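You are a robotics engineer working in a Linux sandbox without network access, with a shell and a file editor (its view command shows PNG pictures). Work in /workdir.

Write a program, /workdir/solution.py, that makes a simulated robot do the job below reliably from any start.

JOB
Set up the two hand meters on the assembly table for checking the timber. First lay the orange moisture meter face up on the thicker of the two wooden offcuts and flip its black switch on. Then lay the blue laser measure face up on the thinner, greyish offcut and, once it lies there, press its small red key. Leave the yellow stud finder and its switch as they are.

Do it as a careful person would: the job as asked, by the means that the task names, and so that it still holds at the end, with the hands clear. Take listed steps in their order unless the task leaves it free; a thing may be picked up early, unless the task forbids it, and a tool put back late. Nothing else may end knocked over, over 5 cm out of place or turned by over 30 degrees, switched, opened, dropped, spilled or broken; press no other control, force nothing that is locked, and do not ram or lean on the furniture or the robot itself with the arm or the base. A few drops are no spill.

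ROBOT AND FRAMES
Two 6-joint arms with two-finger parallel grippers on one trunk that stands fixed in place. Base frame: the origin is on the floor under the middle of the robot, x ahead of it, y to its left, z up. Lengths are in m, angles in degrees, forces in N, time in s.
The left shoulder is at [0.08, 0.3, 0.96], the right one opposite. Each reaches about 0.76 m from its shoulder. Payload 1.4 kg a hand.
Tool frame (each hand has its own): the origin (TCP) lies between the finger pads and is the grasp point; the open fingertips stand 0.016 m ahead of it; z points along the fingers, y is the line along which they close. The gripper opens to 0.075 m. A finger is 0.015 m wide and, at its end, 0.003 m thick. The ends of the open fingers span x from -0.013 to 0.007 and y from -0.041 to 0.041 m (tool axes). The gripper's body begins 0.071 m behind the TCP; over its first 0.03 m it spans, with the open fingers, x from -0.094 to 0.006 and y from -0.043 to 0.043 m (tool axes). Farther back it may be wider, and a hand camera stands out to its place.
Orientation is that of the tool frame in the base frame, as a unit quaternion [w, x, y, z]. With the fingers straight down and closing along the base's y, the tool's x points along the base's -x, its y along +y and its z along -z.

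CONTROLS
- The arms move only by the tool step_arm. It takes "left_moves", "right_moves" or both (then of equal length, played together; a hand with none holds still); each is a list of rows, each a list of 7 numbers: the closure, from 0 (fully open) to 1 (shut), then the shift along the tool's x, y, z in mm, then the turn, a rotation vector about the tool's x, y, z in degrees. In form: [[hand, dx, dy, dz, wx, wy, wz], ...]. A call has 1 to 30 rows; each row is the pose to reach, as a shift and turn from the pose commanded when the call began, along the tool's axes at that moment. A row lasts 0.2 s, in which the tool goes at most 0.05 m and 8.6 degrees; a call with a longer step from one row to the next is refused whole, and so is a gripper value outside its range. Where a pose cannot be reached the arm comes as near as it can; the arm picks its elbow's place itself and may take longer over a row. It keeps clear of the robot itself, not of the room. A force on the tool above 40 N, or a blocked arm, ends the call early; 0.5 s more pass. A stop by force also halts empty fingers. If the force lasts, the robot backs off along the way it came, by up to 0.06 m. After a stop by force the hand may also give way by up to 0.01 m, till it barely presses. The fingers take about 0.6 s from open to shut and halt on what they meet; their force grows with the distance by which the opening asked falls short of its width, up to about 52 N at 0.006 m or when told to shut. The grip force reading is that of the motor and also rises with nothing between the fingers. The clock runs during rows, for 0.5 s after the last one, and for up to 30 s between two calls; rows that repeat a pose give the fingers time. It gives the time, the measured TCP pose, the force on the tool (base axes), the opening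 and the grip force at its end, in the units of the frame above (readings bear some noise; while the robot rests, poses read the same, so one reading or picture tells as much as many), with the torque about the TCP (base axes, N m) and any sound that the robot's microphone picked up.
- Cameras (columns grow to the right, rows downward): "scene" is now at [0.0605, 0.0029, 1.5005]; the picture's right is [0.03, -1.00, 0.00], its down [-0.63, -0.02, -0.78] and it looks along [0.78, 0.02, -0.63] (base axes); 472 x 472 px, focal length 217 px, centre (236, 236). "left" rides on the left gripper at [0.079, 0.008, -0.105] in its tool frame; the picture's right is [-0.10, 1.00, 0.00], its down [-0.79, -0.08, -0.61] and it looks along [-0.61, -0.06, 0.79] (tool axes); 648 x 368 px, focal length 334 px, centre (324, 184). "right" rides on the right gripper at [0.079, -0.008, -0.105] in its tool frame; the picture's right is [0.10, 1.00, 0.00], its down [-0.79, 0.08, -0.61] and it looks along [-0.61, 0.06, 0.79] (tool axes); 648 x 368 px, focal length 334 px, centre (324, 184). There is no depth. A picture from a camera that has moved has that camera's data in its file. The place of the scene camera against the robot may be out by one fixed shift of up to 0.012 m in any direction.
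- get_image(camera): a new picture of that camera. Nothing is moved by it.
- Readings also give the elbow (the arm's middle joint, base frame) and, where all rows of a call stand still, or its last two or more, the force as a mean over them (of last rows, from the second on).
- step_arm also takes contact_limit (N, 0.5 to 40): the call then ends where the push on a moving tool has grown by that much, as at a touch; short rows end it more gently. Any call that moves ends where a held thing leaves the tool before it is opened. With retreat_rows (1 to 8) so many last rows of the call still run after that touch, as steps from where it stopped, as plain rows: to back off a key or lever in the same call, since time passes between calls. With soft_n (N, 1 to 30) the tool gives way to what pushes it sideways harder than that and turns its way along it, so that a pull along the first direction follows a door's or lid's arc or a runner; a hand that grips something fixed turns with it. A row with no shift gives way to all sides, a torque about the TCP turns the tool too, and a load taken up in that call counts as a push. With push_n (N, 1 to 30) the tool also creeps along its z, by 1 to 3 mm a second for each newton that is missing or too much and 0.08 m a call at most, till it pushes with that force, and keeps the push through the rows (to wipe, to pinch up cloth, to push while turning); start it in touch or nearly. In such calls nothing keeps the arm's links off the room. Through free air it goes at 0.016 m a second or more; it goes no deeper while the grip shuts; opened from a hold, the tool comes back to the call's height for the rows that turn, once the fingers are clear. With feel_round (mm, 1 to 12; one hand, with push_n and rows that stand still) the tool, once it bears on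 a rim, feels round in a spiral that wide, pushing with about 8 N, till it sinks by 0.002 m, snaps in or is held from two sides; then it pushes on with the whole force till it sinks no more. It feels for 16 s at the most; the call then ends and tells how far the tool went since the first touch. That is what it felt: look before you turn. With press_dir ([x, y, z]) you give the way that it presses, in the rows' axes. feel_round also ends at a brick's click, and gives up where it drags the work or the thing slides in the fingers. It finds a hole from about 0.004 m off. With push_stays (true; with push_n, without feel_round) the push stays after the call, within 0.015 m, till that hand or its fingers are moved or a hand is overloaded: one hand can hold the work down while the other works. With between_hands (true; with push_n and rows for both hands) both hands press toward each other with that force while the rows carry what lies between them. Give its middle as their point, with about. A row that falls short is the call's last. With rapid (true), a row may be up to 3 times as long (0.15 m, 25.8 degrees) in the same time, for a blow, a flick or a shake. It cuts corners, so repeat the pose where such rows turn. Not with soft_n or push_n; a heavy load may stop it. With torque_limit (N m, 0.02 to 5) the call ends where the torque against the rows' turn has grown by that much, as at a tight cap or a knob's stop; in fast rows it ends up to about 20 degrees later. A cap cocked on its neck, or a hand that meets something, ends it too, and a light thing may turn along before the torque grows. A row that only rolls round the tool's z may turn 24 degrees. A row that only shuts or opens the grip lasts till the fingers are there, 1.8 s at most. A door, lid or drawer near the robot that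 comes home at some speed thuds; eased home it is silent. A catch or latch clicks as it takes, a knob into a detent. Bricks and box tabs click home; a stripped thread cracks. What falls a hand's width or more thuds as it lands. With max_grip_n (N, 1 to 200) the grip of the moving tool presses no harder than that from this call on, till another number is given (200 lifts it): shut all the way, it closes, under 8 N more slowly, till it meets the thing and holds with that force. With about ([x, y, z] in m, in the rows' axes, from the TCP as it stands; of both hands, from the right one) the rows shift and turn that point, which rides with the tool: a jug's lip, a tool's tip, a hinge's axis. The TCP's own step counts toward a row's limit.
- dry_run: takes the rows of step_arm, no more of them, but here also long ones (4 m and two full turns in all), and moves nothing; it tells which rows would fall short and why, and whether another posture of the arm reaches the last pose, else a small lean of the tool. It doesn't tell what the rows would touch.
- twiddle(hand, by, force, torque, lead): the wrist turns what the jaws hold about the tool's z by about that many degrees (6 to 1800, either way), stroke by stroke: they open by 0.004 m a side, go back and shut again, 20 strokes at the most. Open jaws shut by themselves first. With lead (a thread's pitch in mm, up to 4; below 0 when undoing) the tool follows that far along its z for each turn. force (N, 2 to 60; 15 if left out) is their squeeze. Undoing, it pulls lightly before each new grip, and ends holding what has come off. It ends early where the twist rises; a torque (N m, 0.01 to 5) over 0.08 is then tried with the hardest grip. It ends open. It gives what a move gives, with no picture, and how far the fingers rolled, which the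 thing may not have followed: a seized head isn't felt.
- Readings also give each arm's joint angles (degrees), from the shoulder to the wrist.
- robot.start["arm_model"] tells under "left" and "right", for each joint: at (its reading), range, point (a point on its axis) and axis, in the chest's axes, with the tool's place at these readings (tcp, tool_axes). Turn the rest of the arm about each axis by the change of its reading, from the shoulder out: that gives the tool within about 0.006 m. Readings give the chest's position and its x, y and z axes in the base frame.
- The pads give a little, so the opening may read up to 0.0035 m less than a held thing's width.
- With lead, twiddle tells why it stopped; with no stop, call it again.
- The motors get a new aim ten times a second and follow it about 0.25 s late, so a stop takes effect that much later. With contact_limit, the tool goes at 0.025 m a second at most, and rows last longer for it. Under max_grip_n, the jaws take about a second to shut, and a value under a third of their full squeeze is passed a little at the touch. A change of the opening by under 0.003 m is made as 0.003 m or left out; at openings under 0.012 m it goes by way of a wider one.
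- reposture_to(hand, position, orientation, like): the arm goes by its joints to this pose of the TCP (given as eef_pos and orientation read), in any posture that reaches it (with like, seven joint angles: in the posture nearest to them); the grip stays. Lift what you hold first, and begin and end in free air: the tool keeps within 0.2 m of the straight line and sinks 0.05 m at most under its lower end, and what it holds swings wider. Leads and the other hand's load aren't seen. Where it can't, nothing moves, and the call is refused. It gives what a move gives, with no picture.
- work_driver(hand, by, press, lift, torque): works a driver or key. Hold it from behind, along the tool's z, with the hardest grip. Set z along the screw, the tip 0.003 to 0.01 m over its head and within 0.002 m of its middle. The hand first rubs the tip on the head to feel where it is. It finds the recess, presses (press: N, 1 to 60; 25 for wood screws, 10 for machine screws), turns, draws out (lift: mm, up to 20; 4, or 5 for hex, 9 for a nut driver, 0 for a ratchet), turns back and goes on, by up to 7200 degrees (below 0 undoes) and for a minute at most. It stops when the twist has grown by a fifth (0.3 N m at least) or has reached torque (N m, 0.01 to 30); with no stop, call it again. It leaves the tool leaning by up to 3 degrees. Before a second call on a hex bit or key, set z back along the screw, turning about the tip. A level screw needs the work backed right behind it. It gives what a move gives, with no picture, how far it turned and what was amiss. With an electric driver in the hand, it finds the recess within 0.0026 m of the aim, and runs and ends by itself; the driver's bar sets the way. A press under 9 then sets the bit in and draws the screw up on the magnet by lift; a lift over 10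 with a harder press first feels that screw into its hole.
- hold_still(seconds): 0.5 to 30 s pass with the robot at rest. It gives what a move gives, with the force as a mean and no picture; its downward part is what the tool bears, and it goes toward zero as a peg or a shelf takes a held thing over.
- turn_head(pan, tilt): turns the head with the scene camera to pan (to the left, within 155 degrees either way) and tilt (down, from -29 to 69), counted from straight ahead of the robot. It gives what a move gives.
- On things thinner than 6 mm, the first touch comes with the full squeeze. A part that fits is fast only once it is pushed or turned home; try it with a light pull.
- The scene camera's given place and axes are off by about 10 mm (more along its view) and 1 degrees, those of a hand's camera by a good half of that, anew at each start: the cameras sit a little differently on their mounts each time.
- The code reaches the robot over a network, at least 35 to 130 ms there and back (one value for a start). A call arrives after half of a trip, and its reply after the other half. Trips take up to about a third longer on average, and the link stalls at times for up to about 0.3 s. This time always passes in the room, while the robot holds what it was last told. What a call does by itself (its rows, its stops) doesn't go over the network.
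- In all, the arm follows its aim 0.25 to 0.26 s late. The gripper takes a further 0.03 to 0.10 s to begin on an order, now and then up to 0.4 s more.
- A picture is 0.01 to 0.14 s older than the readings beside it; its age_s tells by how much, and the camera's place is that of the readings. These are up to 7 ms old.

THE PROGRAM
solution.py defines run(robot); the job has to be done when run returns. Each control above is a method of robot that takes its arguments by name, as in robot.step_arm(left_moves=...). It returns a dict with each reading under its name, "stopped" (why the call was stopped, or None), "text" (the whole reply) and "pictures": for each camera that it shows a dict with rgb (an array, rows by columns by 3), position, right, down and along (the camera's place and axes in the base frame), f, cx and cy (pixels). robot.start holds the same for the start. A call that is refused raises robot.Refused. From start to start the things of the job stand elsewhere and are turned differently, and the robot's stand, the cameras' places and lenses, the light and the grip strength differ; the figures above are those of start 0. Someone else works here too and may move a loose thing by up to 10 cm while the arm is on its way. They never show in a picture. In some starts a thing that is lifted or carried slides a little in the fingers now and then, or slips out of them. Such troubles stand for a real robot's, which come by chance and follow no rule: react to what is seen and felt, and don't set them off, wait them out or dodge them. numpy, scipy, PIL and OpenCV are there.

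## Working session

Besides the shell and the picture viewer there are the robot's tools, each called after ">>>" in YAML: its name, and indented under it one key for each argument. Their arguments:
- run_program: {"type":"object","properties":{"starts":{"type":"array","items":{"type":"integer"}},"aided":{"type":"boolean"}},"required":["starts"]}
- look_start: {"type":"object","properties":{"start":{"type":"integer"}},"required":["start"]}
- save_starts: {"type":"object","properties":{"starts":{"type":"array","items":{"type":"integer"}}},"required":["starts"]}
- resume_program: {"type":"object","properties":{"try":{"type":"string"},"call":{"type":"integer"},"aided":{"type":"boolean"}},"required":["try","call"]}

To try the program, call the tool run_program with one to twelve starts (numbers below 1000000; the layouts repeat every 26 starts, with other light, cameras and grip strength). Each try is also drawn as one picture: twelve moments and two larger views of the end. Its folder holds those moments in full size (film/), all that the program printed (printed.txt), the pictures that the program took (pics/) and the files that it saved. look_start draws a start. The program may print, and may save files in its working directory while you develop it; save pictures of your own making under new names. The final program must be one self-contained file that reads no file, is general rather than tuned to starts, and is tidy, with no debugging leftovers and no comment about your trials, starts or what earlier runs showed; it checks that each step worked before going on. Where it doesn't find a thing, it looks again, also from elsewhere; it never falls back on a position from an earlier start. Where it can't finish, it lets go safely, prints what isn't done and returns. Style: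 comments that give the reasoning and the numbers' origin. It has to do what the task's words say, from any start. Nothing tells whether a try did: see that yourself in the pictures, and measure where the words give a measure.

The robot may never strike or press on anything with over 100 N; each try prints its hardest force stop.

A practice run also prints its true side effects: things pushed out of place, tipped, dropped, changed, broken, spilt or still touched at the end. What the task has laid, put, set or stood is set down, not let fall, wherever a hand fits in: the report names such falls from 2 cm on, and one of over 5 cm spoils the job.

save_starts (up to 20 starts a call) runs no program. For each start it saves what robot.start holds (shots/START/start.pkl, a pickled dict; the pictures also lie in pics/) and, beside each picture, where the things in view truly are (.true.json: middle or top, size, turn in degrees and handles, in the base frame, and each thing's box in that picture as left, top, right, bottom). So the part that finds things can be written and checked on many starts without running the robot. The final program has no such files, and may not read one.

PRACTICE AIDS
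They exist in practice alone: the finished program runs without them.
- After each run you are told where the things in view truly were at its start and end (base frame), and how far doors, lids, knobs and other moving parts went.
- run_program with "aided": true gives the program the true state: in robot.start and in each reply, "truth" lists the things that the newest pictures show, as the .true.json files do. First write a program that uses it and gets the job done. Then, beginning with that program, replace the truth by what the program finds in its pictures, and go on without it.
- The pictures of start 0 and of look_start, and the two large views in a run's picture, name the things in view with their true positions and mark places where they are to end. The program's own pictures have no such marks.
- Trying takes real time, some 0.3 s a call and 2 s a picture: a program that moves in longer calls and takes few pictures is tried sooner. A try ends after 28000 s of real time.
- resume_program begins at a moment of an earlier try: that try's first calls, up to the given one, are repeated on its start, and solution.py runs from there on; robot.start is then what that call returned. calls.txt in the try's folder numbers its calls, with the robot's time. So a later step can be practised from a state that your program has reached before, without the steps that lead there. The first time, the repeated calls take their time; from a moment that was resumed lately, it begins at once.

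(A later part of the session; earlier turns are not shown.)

>>> run_program:
  starts: [101,102,103,104,105,106,107,108,109,110,111,112]
  aided: true

```text
start 101: the program ran to its end; ended at 34 s after 33 calls; force stops 0; side effects: none; picture: runs/007_start101/film.png
truly, at the start (base frame, m): moisture meter middle [0.57, 0.024, 0.914], turned -135.0 degrees; stud offcut middle [0.531, -0.109, 0.919], turned 177.0 degrees; laser measure middle [0.578, 0.172, 0.914], turned -64.0 degrees; floor plank offcut middle [0.585, 0.313, 0.91], turned -170.0 degrees; stud finder middle [0.702, -0.036, 0.915], turned 171.0 degrees; smoke detector test button middle [0.578, -0.262, 0.94], slid to -0.0 (shut 0.0, open 0.004); smoke detector middle [0.61, -0.262, 0.918], turned -90.0 degrees; smoke detector battery cover middle [0.634, -0.262, 0.939], turned to -0.0 degrees (shut 0.0, open 110.0); dry cell middle [0.557, -0.216, 0.681], turned -89.0 degrees; dry cell middle [0.558, -0.143, 0.681], turned -87.0 degrees; dust cloth middle [0.624, 0.499, 0.902], its own corners [[0.494, 0.616, 0.901], [0.505, 0.377, 0.902], [0.747, 0.387, 0.901], [0.735, 0.622, 0.901]], 100% lying open; batteries drawer middle [0.654, -0.25, 0.7], slid to 0.0 (shut 0.0, open 0.34); dry cell middle [0.558, -0.073, 0.681], turned -86.0 degrees; magnetic catch middle [0.572, 0.644, 0.68], turned -96.0 degrees
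truly, at the end (base frame, m): moisture meter middle [0.57, 0.024, 0.914], turned -135.0 degrees; stud offcut middle [0.531, -0.109, 0.919], turned 177.0 degrees; moisture meter switch middle [0.547, 0.047, 0.939], turned to -0.0 degrees (shut 0.0, open 50.0); laser measure middle [0.578, 0.172, 0.914], turned -64.0 degrees; floor plank offcut middle [0.585, 0.313, 0.91], turned -170.0 degrees; laser measure m button middle [0.567, 0.167, 0.932], slid to -0.0 (shut 0.0, open 0.004); stud finder middle [0.702, -0.036, 0.915], turned 171.0 degrees; nine volt battery middle [0.571, -0.531, 0.908], turned -70.0 degrees; dust cloth middle [0.624, 0.499, 0.902], its own corners [[0.494, 0.616, 0.901], [0.505, 0.377, 0.902], [0.747, 0.387, 0.901], [0.735, 0.622, 0.901]], 100% lying open; smoke detector test button middle [0.578, -0.262, 0.94], slid to -0.0 (shut 0.0, open 0.004); smoke detector middle [0.61, -0.262, 0.918], turned -90.0 degrees
truly, parts that move: smoke detector test button slides from 0 (shut) to 4 (open) mm: -0 at the start, -0 to -0 on the way, -0 at the end; smoke detector battery cover turns from 0 (shut) to 110 (open) degrees: -0 at the start, -0 to -0 on the way, -0 at the end; batteries drawer slides from 0 (shut) to 340 (open) mm: 0 at the start, 0 to 0 on the way, 0 at the end; laser measure m button slides from 0 (shut) to 4 (open) mm: -0 at the start, -0 to -0 on the way, -0 at the end; stud finder switch turns from 0 (shut) to 50 (open) degrees: -0 at the start, -0 to -0 on the way, -0 at the end; bulb test board switch turns from 0 (shut) to 50 (open) degrees: -0 at the start, -0 to -0 on the way, -0 at the end; moisture meter switch turns from 0 (shut) to 50 (open) degrees: -0 at the start, -0 to -0 on the way, -0 at the end; tag printer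 cover turns from 0 (shut) to 90 (open) degrees: -0 at the start, -0 to -0 on the way, -0 at the end
cut laser measure {'centre': [0.578, 0.172, 0.914], 'yaw': -64.0, 'tilt': 0}
    floor plank offcut laser measure m button {'centre': [0.567, 0.167, 0.932], 'handles': [[0.567, 0.167, 0.936]], 'now': -0.0}
left cmd [0.4283 0.1808 1.058 ] err mm [1.8391 0.7564 1.2   ] deg [-0.17 -0.71 -0.1 ] F [5.9, -1.3, 5.4] gap 0.0749 None []
    laser measure moisture meter {'centre': [0.57, 0.024, 0.914], 'yaw': -135.0, 'tilt': 0}
    laser measure moisture meter switch {'centre': [0.547, 0.047, 0.939], 'handles': [[0.545, 0.049, 0.946]], 'now': -0.0}
    laser measure laser measure {'centre': [0.578, 0.172, 0.914], 'yaw': -64.0, 'tilt': 0}
    laser measure laser measure m button {'centre': [0.567, 0.167, 0.932], 'handles': [[0.567, 0.167, 0.936]], 'now': -0.0}
left cmd [0.5034 0.1432 1.018 ] err mm [-1.9738  1.2258  1.3   ] deg [-0.27  0.45 -0.34] F [-9.9, 4.6, -5.7] gap 0.0749 None []
    laser measure moisture meter {'centre': [0.57, 0.024, 0.914], 'yaw': -135.0, 'tilt': 0}
    laser measure moisture meter switch {'centre': [0.547, 0.047, 0.939], 'handles': [[0.545, 0.049, 0.946]], 'now': -0.0}
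    laser measure laser measure {'centre': [0.578, 0.172, 0.914], 'yaw': -64.0, 'tilt': 0}
    laser measure laser measure m button {'centre': [0.567, 0.167, 0.932], 'handles': [[0.567, 0.167, 0.936]], 'now': -0.0}
left cmd [0.55   0.1612 0.988 ] err mm [-3.1152 -0.5903  4.    ] deg [-0.62  0.2  -0.29] F [0.9, -1.0, 2.4] gap 0.0749 None []
    laser measure moisture meter {'centre': [0.57, 0.024, 0.914], 'yaw': -135.0, 'tilt': 0}
    laser measure moisture meter switch {'centre': [0.547, 0.047, 0.939], 'handles': [[0.545, 0.049, 0.946]], 'now': -0.0}
    laser measure laser measure {'centre': [0.578, 0.172, 0.914], 'yaw': -64.0, 'tilt': 0}
    laser measure laser measure m button {'centre': [0.567, 0.167, 0.932], 'handles': [[0.567, 0.167, 0.936]], 'now': -0.0}
left cmd [0.36 0.3  1.06] err mm [ 3.6 -0.8 -1.3] deg [ 0.31 -0.17  0.27] F [5.1, -0.7, 4.7] gap 0.0749 None []
left cmd [0.24 0.47 1.  ] err mm [0.4 0.4 0.6] deg [ 0.03 -0.36 -0.23] F [-1.0, -2.5, -0.6] gap 0.0749 None []
    clear2 moisture meter {'centre': [0.57, 0.024, 0.914], 'yaw': -135.0, 'tilt': 0}
    clear2 moisture meter switch {'centre': [0.547, 0.047, 0.939], 'handles': [[0.545, 0.049, 0.946]], 'now': -0.0}
    clear2 laser measure {'centre': [0.578, 0.172, 0.914], 'yaw': -64.0, 'tilt': 0}
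    clear2 laser measure m button {'centre': [0.567, 0.167, 0.932], 'handles': [[0.567, 0.167, 0.936]], 'now': -0.0}

start 102: the program ran to its end; ended at 32 s after 33 calls; force stops 0; side effects: none; picture: runs/007_start102/film.png
truly, at the start (base frame, m): moisture meter middle [0.573, 0.022, 0.914], turned -83.0 degrees; stud offcut middle [0.58, -0.077, 0.919], turned 0.0 degrees; laser measure middle [0.607, 0.151, 0.914], turned -44.0 degrees; floor plank offcut middle [0.592, 0.387, 0.91], turned -7.0 degrees; stud finder middle [0.71, 0.113, 0.915], turned 0.0 degrees; smoke detector test button middle [0.578, -0.227, 0.94], slid to -0.0 (shut 0.0, open 0.004); smoke detector middle [0.61, -0.227, 0.918], turned -90.0 degrees; smoke detector battery cover middle [0.634, -0.227, 0.939], turned to -0.0 degrees (shut 0.0, open 110.0); dry cell middle [0.557, -0.116, 0.681], turned -89.0 degrees; batteries drawer middle [0.654, -0.15, 0.7], slid to 0.0 (shut 0.0, open 0.34); dry cell middle [0.558, -0.043, 0.681], turned -87.0 degrees; dry cell middle [0.558, 0.027, 0.681], turned -86.0 degrees; dust cloth middle [0.624, 0.599, 0.902], its own corners [[0.494, 0.716, 0.901], [0.505, 0.477, 0.902], [0.747, 0.487, 0.901], [0.735, 0.722, 0.901]], 100% lying open; work gloves middle [0.723, -0.551, 0.913], turned -2.0 degrees
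truly, at the end (base frame, m): moisture meter middle [0.573, 0.022, 0.914], turned -83.0 degrees; stud offcut middle [0.637, -0.065, 0.919], turned -1.0 degrees; laser measure middle [0.607, 0.151, 0.914], turned -44.0 degrees; floor plank offcut middle [0.592, 0.387, 0.91], turned -7.0 degrees; laser measure m button middle [0.599, 0.142, 0.932], slid to -0.0 (shut 0.0, open 0.004); stud finder middle [0.71, 0.113, 0.915], turned 0.0 degrees; nine volt battery middle [0.571, -0.431, 0.908], turned -70.0 degrees; dust cloth middle [0.624, 0.599, 0.902], its own corners [[0.494, 0.716, 0.901], [0.505, 0.477, 0.902], [0.747, 0.487, 0.901], [0.735, 0.722, 0.901]], 100% lying open; smoke detector middle [0.61, -0.227, 0.918], turned -90.0 degrees
truly, parts that move: smoke detector test button slides from 0 (shut) to 4 (open) mm: -0 at the start, -0 to -0 on the way, -0 at the end; smoke detector battery cover turns from 0 (shut) to 110 (open) degrees: -0 at the start, -0 to -0 on the way, -0 at the end; batteries drawer slides from 0 (shut) to 340 (open) mm: 0 at the start, 0 to 0 on the way, 0 at the end; moisture meter switch turns from 0 (shut) to 50 (open) degrees: -0 at the start, -0 to -0 on the way, -0 at the end; laser measure m button slides from 0 (shut) to 4 (open) mm: -0 at the start, -0 to -0 on the way, -0 at the end; stud finder switch turns from 0 (shut) to 50 (open) degrees: -0 at the start, -0 to -0 on the way, -0 at the end; bulb test board switch turns from 0 (shut) to 50 (open) degrees: -0 at the start, -0 to -0 on the way, -0 at the end; tag printer cover turns from 0 (shut) to 90 (open) degrees: -0 at the start, -0 to -0 on the way, -0 at the end
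fcut laser measure {'centre': [0.607, 0.151, 0.914], 'yaw': -44.0, 'tilt': 0}
    floor plank offcut laser measure m button {'centre': [0.599, 0.142, 0.932], 'handles': [[0.599, 0.142, 0.936]], 'now': -0.0}
left cmd [0.4575 0.1634 1.058 ] err mm [-1.0124 -0.5883  1.2   ] deg [-0.56 -0.3  -0.57] F [-3.9, 1.3, -2.5] gap 0.075 None []
    laser measure moisture meter {'centre': [0.573, 0.022, 0.914], 'yaw': -83.0, 'tilt': 0}
    laser measure moisture meter switch {'centre': [0.541, 0.018, 0.939], 'handles': [[0.538, 0.017, 0.946]], 'now': -0.0}
    laser measure laser measure {'centre': [0.607, 0.151, 0.914], 'yaw': -44.0, 'tilt': 0}
    laser measure laser measure m button {'centre': [0.599, 0.142, 0.932], 'handles': [[0.599, 0.142, 0.936]], 'now': -0.0}
left cmd [0.5317 0.124  1.018 ] err mm [-1.9119  1.6499  2.6   ] deg [-0.42  0.18 -0.37] F [-10.9, 6.1, -5.7] gap 0.075 None []
    laser measure moisture meter {'centre': [0.573, 0.022, 0.914], 'yaw': -83.0, 'tilt': 0}
    laser measure moisture meter switch {'centre': [0.541, 0.018, 0.939], 'handles': [[0.538, 0.017, 0.946]], 'now': -0.0}
    laser measure laser measure {'centre': [0.607, 0.151, 0.914], 'yaw': -44.0, 'tilt': 0}
    laser measure laser measure m button {'centre': [0.599, 0.142, 0.932], 'handles': [[0.599, 0.142, 0.936]], 'now': -0.0}
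left cmd [0.5788 0.1409 0.988 ] err mm [-1.067  -2.0563  3.    ] deg [-0.32  0.3  -0.25] F [-13.2, 6.5, -5.0] gap 0.075 None []
    laser measure moisture meter {'centre': [0.573, 0.022, 0.914], 'yaw': -83.0, 'tilt': 0}
    laser measure moisture meter switch {'centre': [0.541, 0.018, 0.939], 'handles': [[0.538, 0.017, 0.946]], 'now': -0.0}
    laser measure laser measure {'centre': [0.607, 0.151, 0.914], 'yaw': -44.0, 'tilt': 0}
    laser measure laser measure m button {'centre': [0.599, 0.142, 0.932], 'handles': [[0.599, 0.142, 0.936]], 'now': -0.0}
left cmd [0.36 0.3  1.06] err mm [ 2.  -0.5 -1. ] deg [0.42 0.05 0.29] F [3.7, -0.4, 2.1] gap 0.075 None []
left cmd [0.24 0.47 1.  ] err mm [0.3 1.1 5.1] deg [ 0.56 -0.76  0.03] F [-0.6, -3.1, -0.1] gap 0.075 None []
    clear2 moisture meter {'centre': [0.573, 0.022, 0.914], 'yaw': -83.0, 'tilt': 0}
    clear2 moisture meter switch {'centre': [0.541, 0.018, 0.939], 'handles': [[0.538, 0.017, 0.946]], 'now': -0.0}
    clear2 laser measure {'centre': [0.607, 0.151, 0.914], 'yaw': -44.0, 'tilt': 0}
    clear2 laser measure m button {'centre': [0.599, 0.142, 0.932], 'handles': [[0.599, 0.142, 0.936]], 'now': -0.0}

start 103: the program ran to its end; ended at 32 s after 33 calls; force stops 0; side effects: none; picture: runs/007_start103/film.png
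truly, at the start (base frame, m): moisture meter middle [0.555, -0.021, 0.914], turned -100.0 degrees; stud offcut middle [0.596, -0.144, 0.919], turned 2.0 degrees; laser measure middle [0.508, 0.09, 0.914], turned 58.0 degrees; floor plank offcut middle [0.569, 0.257, 0.91], turned 3.0 degrees; stud finder middle [0.702, 0.068, 0.915], turned -156.0 degrees; smoke detector middle [0.61, -0.302, 0.918], turned -90.0 degrees; smoke detector battery cover middle [0.634, -0.302, 0.939], turned to -0.0 degrees (shut 0.0, open 110.0); wire nut middle [0.536, -0.337, 0.687], turned -73.0 degrees; wire nut middle [0.537, -0.375, 0.687], turned -104.0 degrees; dry cell middle [0.557, -0.216, 0.681], turned -89.0 degrees; dust cloth middle [0.624, 0.499, 0.902], its own corners [[0.494, 0.616, 0.901], [0.505, 0.377, 0.902], [0.747, 0.387, 0.901], [0.735, 0.622, 0.901]], 100% lying open; dry cell middle [0.558, -0.143, 0.681], turned -87.0 degrees; batteries drawer middle [0.654, -0.25, 0.7], slid to 0.0 (shut 0.0, open 0.34); dry cell middle [0.558, -0.073, 0.681], turned -86.0 degrees; magnetic catch middle [0.572, 0.644, 0.68], turned -96.0 degrees
truly, at the end (base frame, m): moisture meter middle [0.555, -0.021, 0.914], turned -100.0 degrees; stud offcut middle [0.596, -0.144, 0.919], turned 2.0 degrees; laser measure middle [0.508, 0.09, 0.914], turned 58.0 degrees; floor plank offcut middle [0.569, 0.257, 0.91], turned 3.0 degrees; laser measure m button middle [0.518, 0.084, 0.932], slid to -0.0 (shut 0.0, open 0.004); stud finder middle [0.702, 0.068, 0.915], turned -156.0 degrees; nine volt battery middle [0.571, -0.531, 0.908], turned -70.0 degrees; smoke detector test button middle [0.578, -0.302, 0.94], slid to -0.0 (shut 0.0, open 0.004); dust cloth middle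 [0.624, 0.499, 0.902], its own corners [[0.494, 0.616, 0.901], [0.505, 0.377, 0.902], [0.747, 0.387, 0.901], [0.735, 0.622, 0.901]], 100% lying open; smoke detector middle [0.61, -0.302, 0.918], turned -90.0 degrees; smoke detector battery cover middle [0.634, -0.302, 0.939], turned to -0.0 degrees (shut 0.0, open 110.0)
truly, parts that move: smoke detector battery cover turns from 0 (shut) to 110 (open) degrees: -0 at the start, -0 to -0 on the way, -0 at the end; batteries drawer slides from 0 (shut) to 340 (open) mm: 0 at the start, 0 to 0 on the way, 0 at the end; moisture meter switch turns from 0 (shut) to 50 (open) degrees: -0 at the start, -0 to -0 on the way, -0 at the end; laser measure m button slides from 0 (shut) to 4 (open) mm: -0 at the start, -0 to -0 on the way, -0 at the end; smoke detector test button slides from 0 (shut) to 4 (open) mm: -0 at the start, -0 to -0 on the way, -0 at the end; bulb test board switch turns from 0 (shut) to 50 (open) degrees: -0 at the start, -0 to -0 on the way, -0 at the end; stud finder switch turns from 0 (shut) to 50 (open) degrees: -0 at the start, -0 to -0 on the way, -0 at the end; tag printer print button slides from 0 (shut) to 4 (open) mm: -0 at the start, -0 to -0 on the way, -0 at the end
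ut laser measure {'centre': [0.508, 0.09, 0.914], 'yaw': 58.0, 'tilt': 0}
    floor plank offcut laser measure m button {'centre': [0.518, 0.084, 0.932], 'handles': [[0.518, 0.084, 0.936]], 'now': -0.0}
left cmd [0.3746 0.1585 1.058 ] err mm [ 0.8359  2.381  -4.6   ] deg [0.36 0.45 0.52] F [2.9, -0.5, 0.0] gap 0.075 None []
    laser measure moisture meter {'centre': [0.555, -0.021, 0.914], 'yaw': -100.0, 'tilt': 0}
    laser measure moisture meter switch {'centre': [0.523, -0.016, 0.939], 'handles': [[0.52, -0.015, 0.946]], 'now': -0.0}
    laser measure laser measure {'centre': [0.508, 0.09, 0.914], 'yaw': 58.0, 'tilt': 0}
    laser measure laser measure m button {'centre': [0.518, 0.084, 0.932], 'handles': [[0.518, 0.084, 0.936]], 'now': -0.0}
left cmd [0.4402 0.1324 1.018 ] err mm [-1.3562 -0.0935  7.8   ] deg [-0.27 -0.38  0.15] F [-6.1, 2.2, -2.6] gap 0.075 None []
    laser measure moisture meter {'centre': [0.555, -0.021, 0.914], 'yaw': -100.0, 'tilt': 0}
    laser measure moisture meter switch {'centre': [0.523, -0.016, 0.939], 'handles': [[0.52, -0.015, 0.946]], 'now': -0.0}
    laser measure laser measure {'centre': [0.508, 0.09, 0.914], 'yaw': 58.0, 'tilt': 0}
    laser measure laser measure m button {'centre': [0.518, 0.084, 0.932], 'handles': [[0.518, 0.084, 0.936]], 'now': -0.0}
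left cmd [0.4826 0.1059 0.988 ] err mm [-1.1586  3.5024  3.8   ] deg [-0.09  0.32  0.28] F [-5.2, 3.6, -1.9] gap 0.075 None []
    laser measure moisture meter {'centre': [0.555, -0.021, 0.914], 'yaw': -100.0, 'tilt': 0}
    laser measure moisture meter switch {'centre': [0.523, -0.016, 0.939], 'handles': [[0.52, -0.015, 0.946]], 'now': -0.0}
    laser measure laser measure {'centre': [0.508, 0.09, 0.914], 'yaw': 58.0, 'tilt': 0}
    laser measure laser measure m button {'centre': [0.518, 0.084, 0.932], 'handles': [[0.518, 0.084, 0.936]], 'now': -0.0}
left cmd [0.36 0.3  1.06] err mm [ 4.  -0.8 -2.5] deg [-0.34 -0.17 -0.04] F [5.0, -1.1, 2.3] gap 0.075 None []
left cmd [0.24 0.47 1.  ] err mm [ 1.5 -1.2  2.2] deg [ 0.22 -0.53  0.13] F [-2.6, -3.2, -2.0] gap 0.075 None []
    clear2 moisture meter {'centre': [0.555, -0.021, 0.914], 'yaw': -100.0, 'tilt': 0}
    clear2 moisture meter switch {'centre': [0.523, -0.016, 0.939], 'handles': [[0.52, -0.015, 0.946]], 'now': -0.0}
    clear2 laser measure {'centre': [0.508, 0.09, 0.914], 'yaw': 58.0, 'tilt': 0}
    clear2 laser measure m button {'centre': [0.518, 0.084, 0.932], 'handles': [[0.518, 0.084, 0.936]], 'now': -0.0}

start 104: the program ran to its end; ended at 33 s after 33 calls; force stops 0; side effects: none; picture: runs/007_start104/film.png
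truly, at the start (base frame, m): moisture meter middle [0.597, -0.01, 0.914], turned 62.0 degrees; stud offcut middle [0.58, -0.127, 0.919], turned 0.0 degrees; moisture meter switch middle [0.625, -0.025, 0.939], turned to -0.0 degrees (shut 0.0, open 50.0); laser measure middle [0.551, 0.094, 0.914], turned 99.0 degrees; floor plank offcut middle [0.538, 0.264, 0.91], turned 176.0 degrees; stud finder middle [0.71, 0.063, 0.915], turned 0.0 degrees; smoke detector test button middle [0.578, -0.277, 0.94], slid to -0.0 (shut 0.0, open 0.004); smoke detector middle [0.61, -0.277, 0.918], turned -90.0 degrees; smoke detector battery cover middle [0.634, -0.277, 0.939], turned to -0.0 degrees (shut 0.0, open 110.0); wire nut middle [0.536, -0.287, 0.687], turned -73.0 degrees; wire nut middle [0.537, -0.325, 0.687], turned -104.0 degrees; nine volt battery middle [0.571, -0.481, 0.908], turned -70.0 degrees; dry cell middle [0.557, -0.166, 0.681], turned -89.0 degrees; batteries drawer middle [0.654, -0.2, 0.7], slid to 0.0 (shut 0.0, open 0.34); dry cell middle [0.558, -0.093, 0.681], turned -87.0 degrees; dry cell middle [0.558, -0.023, 0.681], turned -86.0 degrees
truly, at the end (base frame, m): moisture meter middle [0.626, -0.02, 0.914], turned 62.0 degrees; stud offcut middle [0.58, -0.127, 0.919], turned 0.0 degrees; moisture meter switch middle [0.654, -0.035, 0.939], turned to -0.0 degrees (shut 0.0, open 50.0); laser measure middle [0.551, 0.094, 0.914], turned 99.0 degrees; floor plank offcut middle [0.538, 0.264, 0.91], turned 176.0 degrees; laser measure m button middle [0.563, 0.096, 0.932], slid to -0.0 (shut 0.0, open 0.004); stud finder middle [0.71, 0.063, 0.915], turned 0.0 degrees; nine volt battery middle [0.571, -0.481, 0.908], turned -70.0 degrees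; dust cloth middle [0.624, 0.549, 0.902], its own corners [[0.494, 0.666, 0.901], [0.505, 0.427, 0.902], [0.747, 0.437, 0.901], [0.735, 0.672, 0.901]], 100% lying open; smoke detector test button middle [0.578, -0.277, 0.94], slid to -0.0 (shut 0.0, open 0.004); smoke detector middle [0.61, -0.277, 0.918], turned -90.0 degrees
truly, parts that move: moisture meter switch turns from 0 (shut) to 50 (open) degrees: -0 at the start, -0 to -0 on the way, -0 at the end; smoke detector test button slides from 0 (shut) to 4 (open) mm: -0 at the start, -0 to -0 on the way, -0 at the end; smoke detector battery cover turns from 0 (shut) to 110 (open) degrees: -0 at the start, -0 to -0 on the way, -0 at the end; batteries drawer slides from 0 (shut) to 340 (open) mm: 0 at the start, 0 to 0 on the way, 0 at the end; laser measure m button slides from 0 (shut) to 4 (open) mm: -0 at the start, -0 to -0 on the way, -0 at the end; stud finder switch turns from 0 (shut) to 50 (open) degrees: -0 at the start, -0 to -0 on the way, -0 at the end; bulb test board switch turns from 0 (shut) to 50 (open) degrees: -0 at the start, -0 to -0 on the way, -0 at the end; tag printer print button slides from 0 (shut) to 4 (open) mm: -0 at the start, -0 to -0 on the way, -0 at the end
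ank offcut laser measure {'centre': [0.551, 0.094, 0.914], 'yaw': 99.0, 'tilt': 0}
    floor plank offcut laser measure m button {'centre': [0.563, 0.096, 0.932], 'handles': [[0.563, 0.096, 0.936]], 'now': -0.0}
left cmd [0.405  0.1283 1.058 ] err mm [-2.9826 -0.3352  1.2   ] deg [-0.69 -0.27 -0.28] F [-6.3, 3.4, -4.8] gap 0.075 None []
    laser measure moisture meter {'centre': [0.626, -0.02, 0.914], 'yaw': 62.0, 'tilt': 0}
    laser measure moisture meter switch {'centre': [0.654, -0.035, 0.939], 'handles': [[0.657, -0.036, 0.946]], 'now': -0.0}
    laser measure laser measure {'centre': [0.551, 0.094, 0.914], 'yaw': 99.0, 'tilt': 0}
    laser measure laser measure m button {'centre': [0.563, 0.096, 0.932], 'handles': [[0.563, 0.096, 0.936]], 'now': -0.0}
left cmd [0.472  0.0815 1.018 ] err mm [-2.6849  0.2148  4.1   ] deg [-0.18  0.14 -0.1 ] F [-8.8, 6.2, -4.4] gap 0.075 None []
    laser measure moisture meter {'centre': [0.626, -0.02, 0.914], 'yaw': 62.0, 'tilt': 0}
    laser measure moisture meter switch {'centre': [0.654, -0.035, 0.939], 'handles': [[0.657, -0.036, 0.946]], 'now': -0.0}
    laser measure laser measure {'centre': [0.551, 0.094, 0.914], 'yaw': 99.0, 'tilt': 0}
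    laser measure laser measure m button {'centre': [0.563, 0.096, 0.932], 'handles': [[0.563, 0.096, 0.936]], 'now': -0.0}
left cmd [0.5214 0.0893 0.988 ] err mm [-2.2693  1.293   3.6   ] deg [-0.27 -0.01  0.16] F [0.4, -1.0, 1.1] gap 0.075 None []
    laser measure moisture meter {'centre': [0.626, -0.02, 0.914], 'yaw': 62.0, 'tilt': 0}
    laser measure moisture meter switch {'centre': [0.654, -0.035, 0.939], 'handles': [[0.657, -0.036, 0.946]], 'now': -0.0}
    laser measure laser measure {'centre': [0.551, 0.094, 0.914], 'yaw': 99.0, 'tilt': 0}
    laser measure laser measure m button {'centre': [0.563, 0.096, 0.932], 'handles': [[0.563, 0.096, 0.936]], 'now': -0.0}
left cmd [0.36 0.3  1.06] err mm [5.7 1.5 1.5] deg [ 0.44 -0.06  0.17] F [6.6, -1.6, 3.3] gap 0.075 None []
left cmd [0.24 0.47 1.  ] err mm [3.6 0.7 3. ] deg [ 0.13 -0.32  0.18] F [1.3, -0.9, 0.6] gap 0.075 None []
    clear2 moisture meter {'centre': [0.626, -0.02, 0.914], 'yaw': 62.0, 'tilt': 0}
    clear2 moisture meter switch {'centre': [0.654, -0.035, 0.939], 'handles': [[0.657, -0.036, 0.946]], 'now': -0.0}
    clear2 laser measure {'centre': [0.551, 0.094, 0.914], 'yaw': 99.0, 'tilt': 0}
    clear2 laser measure m button {'centre': [0.563, 0.096, 0.932], 'handles': [[0.563, 0.096, 0.936]], 'now': -0.0}

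start 105: the program ran to its end; ended at 32 s after 33 calls; force stops 0; side effects: none; picture: runs/007_start105/film.png
truly, at the start (base frame, m): moisture meter middle [0.54, 0.014, 0.914], turned -133.0 degrees; stud offcut middle [0.556, -0.125, 0.919], turned 172.0 degrees; laser measure middle [0.511, 0.13, 0.914], turned -90.0 degrees; floor plank offcut middle [0.502, 0.354, 0.91], turned -91.0 degrees; stud finder middle [0.662, 0.089, 0.915], turned -175.0 degrees; smoke detector test button middle [0.529, -0.27, 0.94], slid to -0.0 (shut 0.0, open 0.004); smoke detector middle [0.561, -0.27, 0.918], turned -90.0 degrees; smoke detector battery cover middle [0.585, -0.27, 0.939], turned to -0.0 degrees (shut 0.0, open 110.0); dry cell middle [0.557, -0.116, 0.681], turned -89.0 degrees; batteries drawer middle [0.654, -0.15, 0.7], slid to 0.0 (shut 0.0, open 0.34); dry cell middle [0.558, -0.043, 0.681], turned -87.0 degrees; dry cell middle [0.558, 0.027, 0.681], turned -86.0 degrees; dust cloth middle [0.624, 0.599, 0.902], its own corners [[0.494, 0.716, 0.901], [0.505, 0.477, 0.902], [0.747, 0.487, 0.901], [0.735, 0.722, 0.901]], 100% lying open; work gloves middle [0.723, -0.551, 0.913], turned -2.0 degrees
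truly, at the end (base frame, m): moisture meter middle [0.54, 0.014, 0.914], turned -133.0 degrees; stud offcut middle [0.556, -0.125, 0.919], turned 172.0 degrees; moisture meter switch middle [0.517, 0.036, 0.939], turned to -0.0 degrees (shut 0.0, open 50.0); laser measure middle [0.511, 0.13, 0.914], turned -90.0 degrees; floor plank offcut middle [0.502, 0.354, 0.91], turned -91.0 degrees; laser measure m button middle [0.499, 0.13, 0.932], slid to -0.0 (shut 0.0, open 0.004); stud finder middle [0.662, 0.089, 0.915], turned -175.0 degrees; nine volt battery middle [0.571, -0.431, 0.908], turned -70.0 degrees; smoke detector test button middle [0.529, -0.27, 0.94], slid to -0.0 (shut 0.0, open 0.004); smoke detector middle [0.561, -0.27, 0.918], turned -90.0 degrees; smoke detector battery cover middle [0.585, -0.27, 0.939], turned to -0.0 degrees (shut 0.0, open 110.0); dust cloth middle [0.624, 0.599, 0.902], its own corners [[0.494, 0.716, 0.901], [0.505, 0.477, 0.902], [0.747, 0.487, 0.901], [0.735, 0.722, 0.901]], 100% lying open
truly, parts that move: smoke detector test button slides from 0 (shut) to 4 (open) mm: -0 at the start, -0 to -0 on the way, -0 at the end; smoke detector battery cover turns from 0 (shut) to 110 (open) degrees: -0 at the start, -0 to -0 on the way, -0 at the end; batteries drawer slides from 0 (shut) to 340 (open) mm: 0 at the start, 0 to 0 on the way, 0 at the end; moisture meter switch turns from 0 (shut) to 50 (open) degrees: -0 at the start, -0 to -0 on the way, -0 at the end; laser measure m button slides from 0 (shut) to 4 (open) mm: -0 at the start, -0 to -0 on the way, -0 at the end; stud finder switch turns from 0 (shut) to 50 (open) degrees: -0 at the start, -0 to -0 on the way, -0 at the end; bulb test board switch turns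 from 0 (shut) to 50 (open) degrees: -0 at the start, -0 to -0 on the way, -0 at the end; tag printer print button slides from 0 (shut) to 4 (open) mm: -0 at the start, -0 to -0 on the way, -0 at the end
039, 0.946]], 'now': -0.0}
    floor plank offcut laser measure {'centre': [0.511, 0.13, 0.914], 'yaw': -90.0, 'tilt': 0}
    floor plank offcut laser measure m button {'centre': [0.499, 0.13, 0.932], 'handles': [[0.499, 0.13, 0.936]], 'now': -0.0}
left cmd [0.3657 0.1674 1.058 ] err mm [0.25  1.651 1.   ] deg [ 0.29 -0.16  0.61] F [-6.1, 2.8, -5.5] gap 0.075 None []
    laser measure moisture meter {'centre': [0.54, 0.014, 0.914], 'yaw': -133.0, 'tilt': 0}
    laser measure moisture meter switch {'centre': [0.517, 0.036, 0.939], 'handles': [[0.514, 0.039, 0.946]], 'now': -0.0}
    laser measure laser measure {'centre': [0.511, 0.13, 0.914], 'yaw': -90.0, 'tilt': 0}
    laser measure laser measure m button {'centre': [0.499, 0.13, 0.932], 'handles': [[0.499, 0.13, 0.936]], 'now': -0.0}
left cmd [0.431 0.13  1.018] err mm [-0.7  1.7  5.9] deg [-0.42 -0.02 -0.21] F [-3.5, 3.2, -1.2] gap 0.075 None []
    laser measure moisture meter {'centre': [0.54, 0.014, 0.914], 'yaw': -133.0, 'tilt': 0}
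    laser measure moisture meter switch {'centre': [0.517, 0.036, 0.939], 'handles': [[0.514, 0.039, 0.946]], 'now': -0.0}
    laser measure laser measure {'centre': [0.511, 0.13, 0.914], 'yaw': -90.0, 'tilt': 0}
    laser measure laser measure m button {'centre': [0.499, 0.13, 0.932], 'handles': [[0.499, 0.13, 0.936]], 'now': -0.0}
left cmd [0.481 0.13  0.988] err mm [-3.2  1.6  2.5] deg [0.11 0.35 0.03] F [-8.9, 3.0, -3.9] gap 0.075 None []
    laser measure moisture meter {'centre': [0.54, 0.014, 0.914], 'yaw': -133.0, 'tilt': 0}
    laser measure moisture meter switch {'centre': [0.517, 0.036, 0.939], 'handles': [[0.514, 0.039, 0.946]], 'now': -0.0}
    laser measure laser measure {'centre': [0.511, 0.13, 0.914], 'yaw': -90.0, 'tilt': 0}
    laser measure laser measure m button {'centre': [0.499, 0.13, 0.932], 'handles': [[0.499, 0.13, 0.936]], 'now': -0.0}
left cmd [0.36 0.3  1.06] err mm [ 2.9 -1.1 -0.7] deg [ 0.54 -0.63  0.3 ] F [4.6, -0.1, 2.7] gap 0.075 None []
left cmd [0.24 0.47 1.  ] err mm [-0.8 -0.4  4.4] deg [ 0.47 -0.55  0.03] F [-0.2, -1.5, 0.5] gap 0.075 None []
    clear2 moisture meter {'centre': [0.54, 0.014, 0.914], 'yaw': -133.0, 'tilt': 0}
    clear2 moisture meter switch {'centre': [0.517, 0.036, 0.939], 'handles': [[0.514, 0.039, 0.946]], 'now': -0.0}
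    clear2 laser measure {'centre': [0.511, 0.13, 0.914], 'yaw': -90.0, 'tilt': 0}
    clear2 laser measure m button {'centre': [0.499, 0.13, 0.932], 'handles': [[0.499, 0.13, 0.936]], 'now': -0.0}

start 106: the program ran to its end; ended at 31 s after 33 calls; force stops 0; side effects: none; picture: runs/007_start106/film.png
truly, at the start (base frame, m): moisture meter middle [0.56, -0.005, 0.914], turned 108.0 degrees; stud offcut middle [0.563, -0.136, 0.919], turned 8.0 degrees; laser measure middle [0.603, 0.151, 0.914], turned -102.0 degrees; floor plank offcut middle [0.658, 0.305, 0.91], turned 160.0 degrees; stud finder middle [0.723, 0.022, 0.915], turned -3.0 degrees; smoke detector middle [0.61, -0.29, 0.918], turned -90.0 degrees; smoke detector battery cover middle [0.634, -0.29, 0.939], turned to -0.0 degrees (shut 0.0, open 110.0); nine volt battery middle [0.571, -0.481, 0.908], turned -70.0 degrees; dry cell middle [0.558, -0.093, 0.681], turned -87.0 degrees; batteries drawer middle [0.654, -0.2, 0.7], slid to 0.0 (shut 0.0, open 0.34); dust cloth middle [0.624, 0.549, 0.902], its own corners [[0.494, 0.666, 0.901], [0.505, 0.427, 0.902], [0.747, 0.437, 0.901], [0.735, 0.672, 0.901]], 100% lying open; dry cell middle [0.558, -0.023, 0.681], turned -86.0 degrees; work gloves middle [0.723, -0.601, 0.913], turned -2.0 degrees
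truly, at the end (base frame, m): moisture meter middle [0.56, -0.005, 0.914], turned 108.0 degrees; stud offcut middle [0.563, -0.136, 0.919], turned 8.0 degrees; moisture meter switch middle [0.591, 0.005, 0.939], turned to -0.0 degrees (shut 0.0, open 50.0); laser measure middle [0.603, 0.151, 0.914], turned -102.0 degrees; floor plank offcut middle [0.658, 0.305, 0.91], turned 160.0 degrees; laser measure m button middle [0.591, 0.154, 0.932], slid to -0.0 (shut 0.0, open 0.004); stud finder middle [0.723, 0.022, 0.915], turned -3.0 degrees; nine volt battery middle [0.571, -0.481, 0.908], turned -70.0 degrees; dust cloth middle [0.624, 0.549, 0.902], its own corners [[0.494, 0.666, 0.901], [0.505, 0.427, 0.902], [0.747, 0.437, 0.901], [0.735, 0.672, 0.901]], 100% lying open; smoke detector middle [0.61, -0.29, 0.918], turned -90.0 degrees; smoke detector battery cover middle [0.634, -0.29, 0.939], turned to -0.0 degrees (shut 0.0, open 110.0)
truly, parts that move: smoke detector battery cover turns from 0 (shut) to 110 (open) degrees: -0 at the start, -0 to -0 on the way, -0 at the end; batteries drawer slides from 0 (shut) to 340 (open) mm: 0 at the start, 0 to 0 on the way, 0 at the end; laser measure m button slides from 0 (shut) to 4 (open) mm: -0 at the start, -0 to -0 on the way, -0 at the end; smoke detector test button slides from 0 (shut) to 4 (open) mm: -0 at the start, -0 to -0 on the way, -0 at the end; stud finder switch turns from 0 (shut) to 50 (open) degrees: -0 at the start, -0 to -0 on the way, -0 at the end; moisture meter switch turns from 0 (shut) to 50 (open) degrees: -0 at the start, -0 to -0 on the way, -0 at the end; bulb test board switch turns from 0 (shut) to 50 (open) degrees: -0 at the start, -0 to -0 on the way, -0 at the end; tag printer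 print button slides from 0 (shut) to 4 (open) mm: -0 at the start, -0 to -0 on the way, -0 at the end
asure {'centre': [0.603, 0.151, 0.914], 'yaw': -102.0, 'tilt': 0}
    floor plank offcut laser measure m button {'centre': [0.591, 0.154, 0.932], 'handles': [[0.591, 0.154, 0.936]], 'now': -0.0}
left cmd [0.4577 0.1882 1.058 ] err mm [ 1.4258 -0.754  -4.2   ] deg [-0.54 -0.39 -0.34] F [9.4, -2.2, 4.9] gap 0.0749 None []
    laser measure moisture meter {'centre': [0.56, -0.005, 0.914], 'yaw': 108.0, 'tilt': 0}
    laser measure moisture meter switch {'centre': [0.591, 0.005, 0.939], 'handles': [[0.594, 0.006, 0.946]], 'now': -0.0}
    laser measure laser measure {'centre': [0.603, 0.151, 0.914], 'yaw': -102.0, 'tilt': 0}
    laser measure laser measure m button {'centre': [0.591, 0.154, 0.932], 'handles': [[0.591, 0.154, 0.936]], 'now': -0.0}
left cmd [0.5247 0.1676 1.018 ] err mm [-0.8482  1.3671  6.1   ] deg [-0.18 -0.38 -0.17] F [-6.8, 3.1, -3.1] gap 0.0749 None []
    laser measure moisture meter {'centre': [0.56, -0.005, 0.914], 'yaw': 108.0, 'tilt': 0}
    laser measure moisture meter switch {'centre': [0.591, 0.005, 0.939], 'handles': [[0.594, 0.006, 0.946]], 'now': -0.0}
    laser measure laser measure {'centre': [0.603, 0.151, 0.914], 'yaw': -102.0, 'tilt': 0}
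    laser measure laser measure m button {'centre': [0.591, 0.154, 0.932], 'handles': [[0.591, 0.154, 0.936]], 'now': -0.0}
left cmd [0.5737 0.1572 0.988 ] err mm [ 0.0444 -0.6374  3.    ] deg [-0.37 -0.16  0.02] F [10.0, -2.9, 1.6] gap 0.0749 None []
    laser measure moisture meter {'centre': [0.56, -0.005, 0.914], 'yaw': 108.0, 'tilt': 0}
    laser measure moisture meter switch {'centre': [0.591, 0.005, 0.939], 'handles': [[0.594, 0.006, 0.946]], 'now': -0.0}
    laser measure laser measure {'centre': [0.603, 0.151, 0.914], 'yaw': -102.0, 'tilt': 0}
    laser measure laser measure m button {'centre': [0.591, 0.154, 0.932], 'handles': [[0.591, 0.154, 0.936]], 'now': -0.0}
left cmd [0.36 0.3  1.06] err mm [ 4.4 -2.   0.2] deg [ 0.2  -0.4   0.26] F [4.0, -1.3, 3.8] gap 0.0749 None []
left cmd [0.24 0.47 1.  ] err mm [-0.5 -1.   0.9] deg [-0.12 -0.3   0.18] F [-4.1, -3.0, -3.9] gap 0.0749 None []
    clear2 moisture meter {'centre': [0.56, -0.005, 0.914], 'yaw': 108.0, 'tilt': 0}
    clear2 moisture meter switch {'centre': [0.591, 0.005, 0.939], 'handles': [[0.594, 0.006, 0.946]], 'now': -0.0}
    clear2 laser measure {'centre': [0.603, 0.151, 0.914], 'yaw': -102.0, 'tilt': 0}
    clear2 laser measure m button {'centre': [0.591, 0.154, 0.932], 'handles': [[0.591, 0.154, 0.936]], 'now': -0.0}

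start 107: the program ran to its end; ended at 33 s after 33 calls; force stops 0; side effects: none; picture: runs/007_start107/film.png
truly, at the start (base frame, m): moisture meter middle [0.498, -0.005, 0.914], turned 89.0 degrees; stud offcut middle [0.548, -0.118, 0.919], turned 178.0 degrees; moisture meter switch middle [0.53, -0.005, 0.939], turned to -0.0 degrees (shut 0.0, open 50.0); laser measure middle [0.541, 0.144, 0.914], turned -25.0 degrees; floor plank offcut middle [0.602, 0.287, 0.91], turned -167.0 degrees; stud finder middle [0.684, 0.113, 0.915], turned -147.0 degrees; smoke detector test button middle [0.536, -0.27, 0.94], slid to -0.0 (shut 0.0, open 0.004); smoke detector middle [0.568, -0.27, 0.918], turned -90.0 degrees; smoke detector battery cover middle [0.592, -0.27, 0.939], turned to -0.0 degrees (shut 0.0, open 110.0); dry cell middle [0.557, -0.116, 0.681], turned -89.0 degrees; batteries drawer middle [0.654, -0.15, 0.7], slid to 0.0 (shut 0.0, open 0.34); dry cell middle [0.558, -0.043, 0.681], turned -87.0 degrees; dust cloth middle [0.624, 0.599, 0.902], its own corners [[0.494, 0.716, 0.901], [0.505, 0.477, 0.902], [0.747, 0.487, 0.901], [0.735, 0.722, 0.901]], 100% lying open; dry cell middle [0.558, 0.027, 0.681], turned -86.0 degrees; work gloves middle [0.723, -0.551, 0.913], turned -2.0 degrees
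truly, at the end (base frame, m): moisture meter middle [0.498, -0.005, 0.914], turned 89.0 degrees; stud offcut middle [0.548, -0.118, 0.919], turned 178.0 degrees; moisture meter switch middle [0.53, -0.005, 0.939], turned to -0.0 degrees (shut 0.0, open 50.0); laser measure middle [0.541, 0.144, 0.914], turned -25.0 degrees; floor plank offcut middle [0.602, 0.287, 0.91], turned -167.0 degrees; laser measure m button middle [0.536, 0.133, 0.932], slid to -0.0 (shut 0.0, open 0.004); stud finder middle [0.684, 0.113, 0.915], turned -147.0 degrees; nine volt battery middle [0.571, -0.431, 0.908], turned -70.0 degrees; smoke detector test button middle [0.536, -0.27, 0.94], slid to -0.0 (shut 0.0, open 0.004); smoke detector middle [0.568, -0.27, 0.918], turned -90.0 degrees; smoke detector battery cover middle [0.592, -0.27, 0.939], turned to -0.0 degrees (shut 0.0, open 110.0); dust cloth middle [0.624, 0.599, 0.902], its own corners [[0.494, 0.716, 0.901], [0.505, 0.477, 0.902], [0.747, 0.487, 0.901], [0.735, 0.722, 0.901]], 100% lying open
truly, parts that move: moisture meter switch turns from 0 (shut) to 50 (open) degrees: -0 at the start, -0 to -0 on the way, -0 at the end; smoke detector test button slides from 0 (shut) to 4 (open) mm: -0 at the start, -0 to -0 on the way, -0 at the end; smoke detector battery cover turns from 0 (shut) to 110 (open) degrees: -0 at the start, -0 to -0 on the way, -0 at the end; batteries drawer slides from 0 (shut) to 340 (open) mm: 0 at the start, 0 to 0 on the way, 0 at the end; laser measure m button slides from 0 (shut) to 4 (open) mm: -0 at the start, -0 to -0 on the way, -0 at the end; stud finder switch turns from 0 (shut) to 50 (open) degrees: -0 at the start, -0 to -0 on the way, -0 at the end; bulb test board switch turns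 from 0 (shut) to 50 (open) degrees: -0 at the start, -0 to -0 on the way, -0 at the end
 laser measure {'centre': [0.541, 0.144, 0.914], 'yaw': -25.0, 'tilt': 0}
    floor plank offcut laser measure m button {'centre': [0.536, 0.133, 0.932], 'handles': [[0.536, 0.133, 0.936]], 'now': -0.0}
left cmd [0.3923 0.1635 1.058 ] err mm [ 1.7273 -0.0988 -5.6   ] deg [0.48 0.62 0.13] F [3.4, -0.9, 0.2] gap 0.075 None []
    laser measure moisture meter {'centre': [0.498, -0.005, 0.914], 'yaw': 89.0, 'tilt': 0}
    laser measure moisture meter switch {'centre': [0.53, -0.005, 0.939], 'handles': [[0.533, -0.005, 0.946]], 'now': -0.0}
    laser measure laser measure {'centre': [0.541, 0.144, 0.914], 'yaw': -25.0, 'tilt': 0}
    laser measure laser measure m button {'centre': [0.536, 0.133, 0.932], 'handles': [[0.536, 0.133, 0.936]], 'now': -0.0}
left cmd [0.4645 0.1206 1.018 ] err mm [-2.5082  0.7309  1.5   ] deg [-0.33  0.13 -0.34] F [-1.5, 2.2, -1.8] gap 0.075 None []
    laser measure moisture meter {'centre': [0.498, -0.005, 0.914], 'yaw': 89.0, 'tilt': 0}
    laser measure moisture meter switch {'centre': [0.53, -0.005, 0.939], 'handles': [[0.533, -0.005, 0.946]], 'now': -0.0}
    laser measure laser measure {'centre': [0.541, 0.144, 0.914], 'yaw': -25.0, 'tilt': 0}
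    laser measure laser measure m button {'centre': [0.536, 0.133, 0.932], 'handles': [[0.536, 0.133, 0.936]], 'now': -0.0}
left cmd [0.5123 0.1352 0.988 ] err mm [-0.9156 -0.1134  3.1   ] deg [-0.02 -0.56  0.3 ] F [-11.1, 4.9, -5.1] gap 0.075 None []
    laser measure moisture meter {'centre': [0.498, -0.005, 0.914], 'yaw': 89.0, 'tilt': 0}
    laser measure moisture meter switch {'centre': [0.53, -0.005, 0.939], 'handles': [[0.533, -0.005, 0.946]], 'now': -0.0}
    laser measure laser measure {'centre': [0.541, 0.144, 0.914], 'yaw': -25.0, 'tilt': 0}
    laser measure laser measure m button {'centre': [0.536, 0.133, 0.932], 'handles': [[0.536, 0.133, 0.936]], 'now': -0.0}
left cmd [0.36 0.3  1.06] err mm [ 2.9  0.3 -1.7] deg [ 0.05 -0.17  0.47] F [1.5, -0.4, 0.3] gap 0.075 None []
left cmd [0.24 0.47 1.  ] err mm [ 1.  -0.1  1.9] deg [ 0.56 -0.76 -0.08] F [-0.4, -1.2, 0.1] gap 0.075 None []
    clear2 moisture meter {'centre': [0.498, -0.005, 0.914], 'yaw': 89.0, 'tilt': 0}
    clear2 moisture meter switch {'centre': [0.53, -0.005, 0.939], 'handles': [[0.533, -0.005, 0.946]], 'now': -0.0}
    clear2 laser measure {'centre': [0.541, 0.144, 0.914], 'yaw': -25.0, 'tilt': 0}
    clear2 laser measure m button {'centre': [0.536, 0.133, 0.932], 'handles': [[0.536, 0.133, 0.936]], 'now': -0.0}

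start 108: the program ran to its end; ended at 32 s after 33 calls; force stops 0; side effects: none; picture: runs/007_start108/film.png
truly, at the start (base frame, m): moisture meter middle [0.539, -0.04, 0.914], turned 171.0 degrees; stud offcut middle [0.53, -0.17, 0.919], turned 0.0 degrees; laser measure middle [0.501, 0.118, 0.914], turned -107.0 degrees; floor plank offcut middle [0.602, 0.255, 0.91], turned 7.0 degrees; stud finder middle [0.682, -0.025, 0.915], turned -152.0 degrees; smoke detector middle [0.56, -0.32, 0.918], turned -90.0 degrees; smoke detector battery cover middle [0.584, -0.32, 0.939], turned to -0.0 degrees (shut 0.0, open 110.0); nine volt battery middle [0.571, -0.481, 0.908], turned -70.0 degrees; dry cell middle [0.557, -0.166, 0.681], turned -89.0 degrees; batteries drawer middle [0.654, -0.2, 0.7], slid to 0.0 (shut 0.0, open 0.34); dry cell middle [0.558, -0.093, 0.681], turned -87.0 degrees; dust cloth middle [0.624, 0.549, 0.902], its own corners [[0.494, 0.666, 0.901], [0.505, 0.427, 0.902], [0.747, 0.437, 0.901], [0.735, 0.672, 0.901]], 100% lying open; dry cell middle [0.558, -0.023, 0.681], turned -86.0 degrees; work gloves middle [0.723, -0.601, 0.913], turned -2.0 degrees
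truly, at the end (base frame, m): moisture meter middle [0.539, -0.04, 0.914], turned 171.0 degrees; stud offcut middle [0.53, -0.17, 0.919], turned 0.0 degrees; moisture meter switch middle [0.544, -0.008, 0.939], turned to -0.0 degrees (shut 0.0, open 50.0); laser measure middle [0.501, 0.118, 0.914], turned -107.0 degrees; floor plank offcut middle [0.602, 0.255, 0.91], turned 7.0 degrees; laser measure m button middle [0.49, 0.121, 0.932], slid to -0.0 (shut 0.0, open 0.004); stud finder middle [0.682, -0.025, 0.915], turned -152.0 degrees; smoke detector test button middle [0.528, -0.32, 0.94], slid to -0.0 (shut 0.0, open 0.004); nine volt battery middle [0.571, -0.481, 0.908], turned -70.0 degrees; smoke detector middle [0.56, -0.32, 0.918], turned -90.0 degrees; smoke detector battery cover middle [0.584, -0.32, 0.939], turned to -0.0 degrees (shut 0.0, open 110.0); dust cloth middle [0.624, 0.549, 0.902], its own corners [[0.494, 0.666, 0.901], [0.505, 0.427, 0.902], [0.747, 0.437, 0.901], [0.735, 0.672, 0.901]], 100% lying open
truly, parts that move: smoke detector battery cover turns from 0 (shut) to 110 (open) degrees: -0 at the start, -0 to -0 on the way, -0 at the end; batteries drawer slides from 0 (shut) to 340 (open) mm: 0 at the start, 0 to 0 on the way, 0 at the end; moisture meter switch turns from 0 (shut) to 50 (open) degrees: -0 at the start, -0 to -0 on the way, -0 at the end; laser measure m button slides from 0 (shut) to 4 (open) mm: -0 at the start, -0 to -0 on the way, -0 at the end; smoke detector test button slides from 0 (shut) to 4 (open) mm: -0 at the start, -0 to -0 on the way, -0 at the end; stud finder switch turns from 0 (shut) to 50 (open) degrees: -0 at the start, -0 to -0 on the way, -0 at the end; bulb test board switch turns from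 0 (shut) to 50 (open) degrees: -0 at the start, -0 to -0 on the way, -0 at the end; tag printer print button slides from 0 (shut) to 4 (open) mm: -0 at the start, -0 to -0 on the way, -0 at the end
ser measure {'centre': [0.501, 0.118, 0.914], 'yaw': -107.0, 'tilt': 0}
    floor plank offcut laser measure m button {'centre': [0.49, 0.121, 0.932], 'handles': [[0.489, 0.121, 0.936]], 'now': -0.0}
left cmd [0.3608 0.1713 1.058 ] err mm [ 1.6256  0.8386 -2.    ] deg [0.07 0.1  0.49] F [-0.1, 0.9, -2.4] gap 0.075 None []
    laser measure moisture meter {'centre': [0.539, -0.04, 0.914], 'yaw': 171.0, 'tilt': 0}
    laser measure moisture meter switch {'centre': [0.544, -0.008, 0.939], 'handles': [[0.544, -0.005, 0.946]], 'now': -0.0}
    laser measure laser measure {'centre': [0.501, 0.118, 0.914], 'yaw': -107.0, 'tilt': 0}
    laser measure laser measure m button {'centre': [0.49, 0.121, 0.932], 'handles': [[0.489, 0.121, 0.936]], 'now': -0.0}
left cmd [0.4245 0.1414 1.018 ] err mm [-0.5956  1.8103  5.6   ] deg [-0.5  -0.48 -0.1 ] F [2.3, -0.6, 2.8] gap 0.075 None []
    laser measure moisture meter {'centre': [0.539, -0.04, 0.914], 'yaw': 171.0, 'tilt': 0}
    laser measure moisture meter switch {'centre': [0.544, -0.008, 0.939], 'handles': [[0.544, -0.005, 0.946]], 'now': -0.0}
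    laser measure laser measure {'centre': [0.501, 0.118, 0.914], 'yaw': -107.0, 'tilt': 0}
    laser measure laser measure m button {'centre': [0.49, 0.121, 0.932], 'handles': [[0.489, 0.121, 0.936]], 'now': -0.0}
left cmd [0.4723 0.1268 0.988 ] err mm [-3.6109  0.7288  1.4   ] deg [-0.06  0.18 -0.02] F [-4.3, 0.8, -1.2] gap 0.075 None []
    laser measure moisture meter {'centre': [0.539, -0.04, 0.914], 'yaw': 171.0, 'tilt': 0}
    laser measure moisture meter switch {'centre': [0.544, -0.008, 0.939], 'handles': [[0.544, -0.005, 0.946]], 'now': -0.0}
    laser measure laser measure {'centre': [0.501, 0.118, 0.914], 'yaw': -107.0, 'tilt': 0}
    laser measure laser measure m button {'centre': [0.49, 0.121, 0.932], 'handles': [[0.489, 0.121, 0.936]], 'now': -0.0}
left cmd [0.36 0.3  1.06] err mm [ 1.7  1.4 -4.9] deg [0.44 0.86 0.17] F [-0.7, -0.2, -2.7] gap 0.075 None []
left cmd [0.24 0.47 1.  ] err mm [ 2.1 -1.9  2.7] deg [-0.08 -0.41 -0.33] F [-2.4, -1.8, -1.7] gap 0.075 None []
    clear2 moisture meter {'centre': [0.539, -0.04, 0.914], 'yaw': 171.0, 'tilt': 0}
    clear2 moisture meter switch {'centre': [0.544, -0.008, 0.939], 'handles': [[0.544, -0.005, 0.946]], 'now': -0.0}
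    clear2 laser measure {'centre': [0.501, 0.118, 0.914], 'yaw': -107.0, 'tilt': 0}
    clear2 laser measure m button {'centre': [0.49, 0.121, 0.932], 'handles': [[0.489, 0.121, 0.936]], 'now': -0.0}

start 109: the program ran to its end; ended at 32 s after 33 calls; force stops 0; side effects: none; picture: runs/007_start109/film.png
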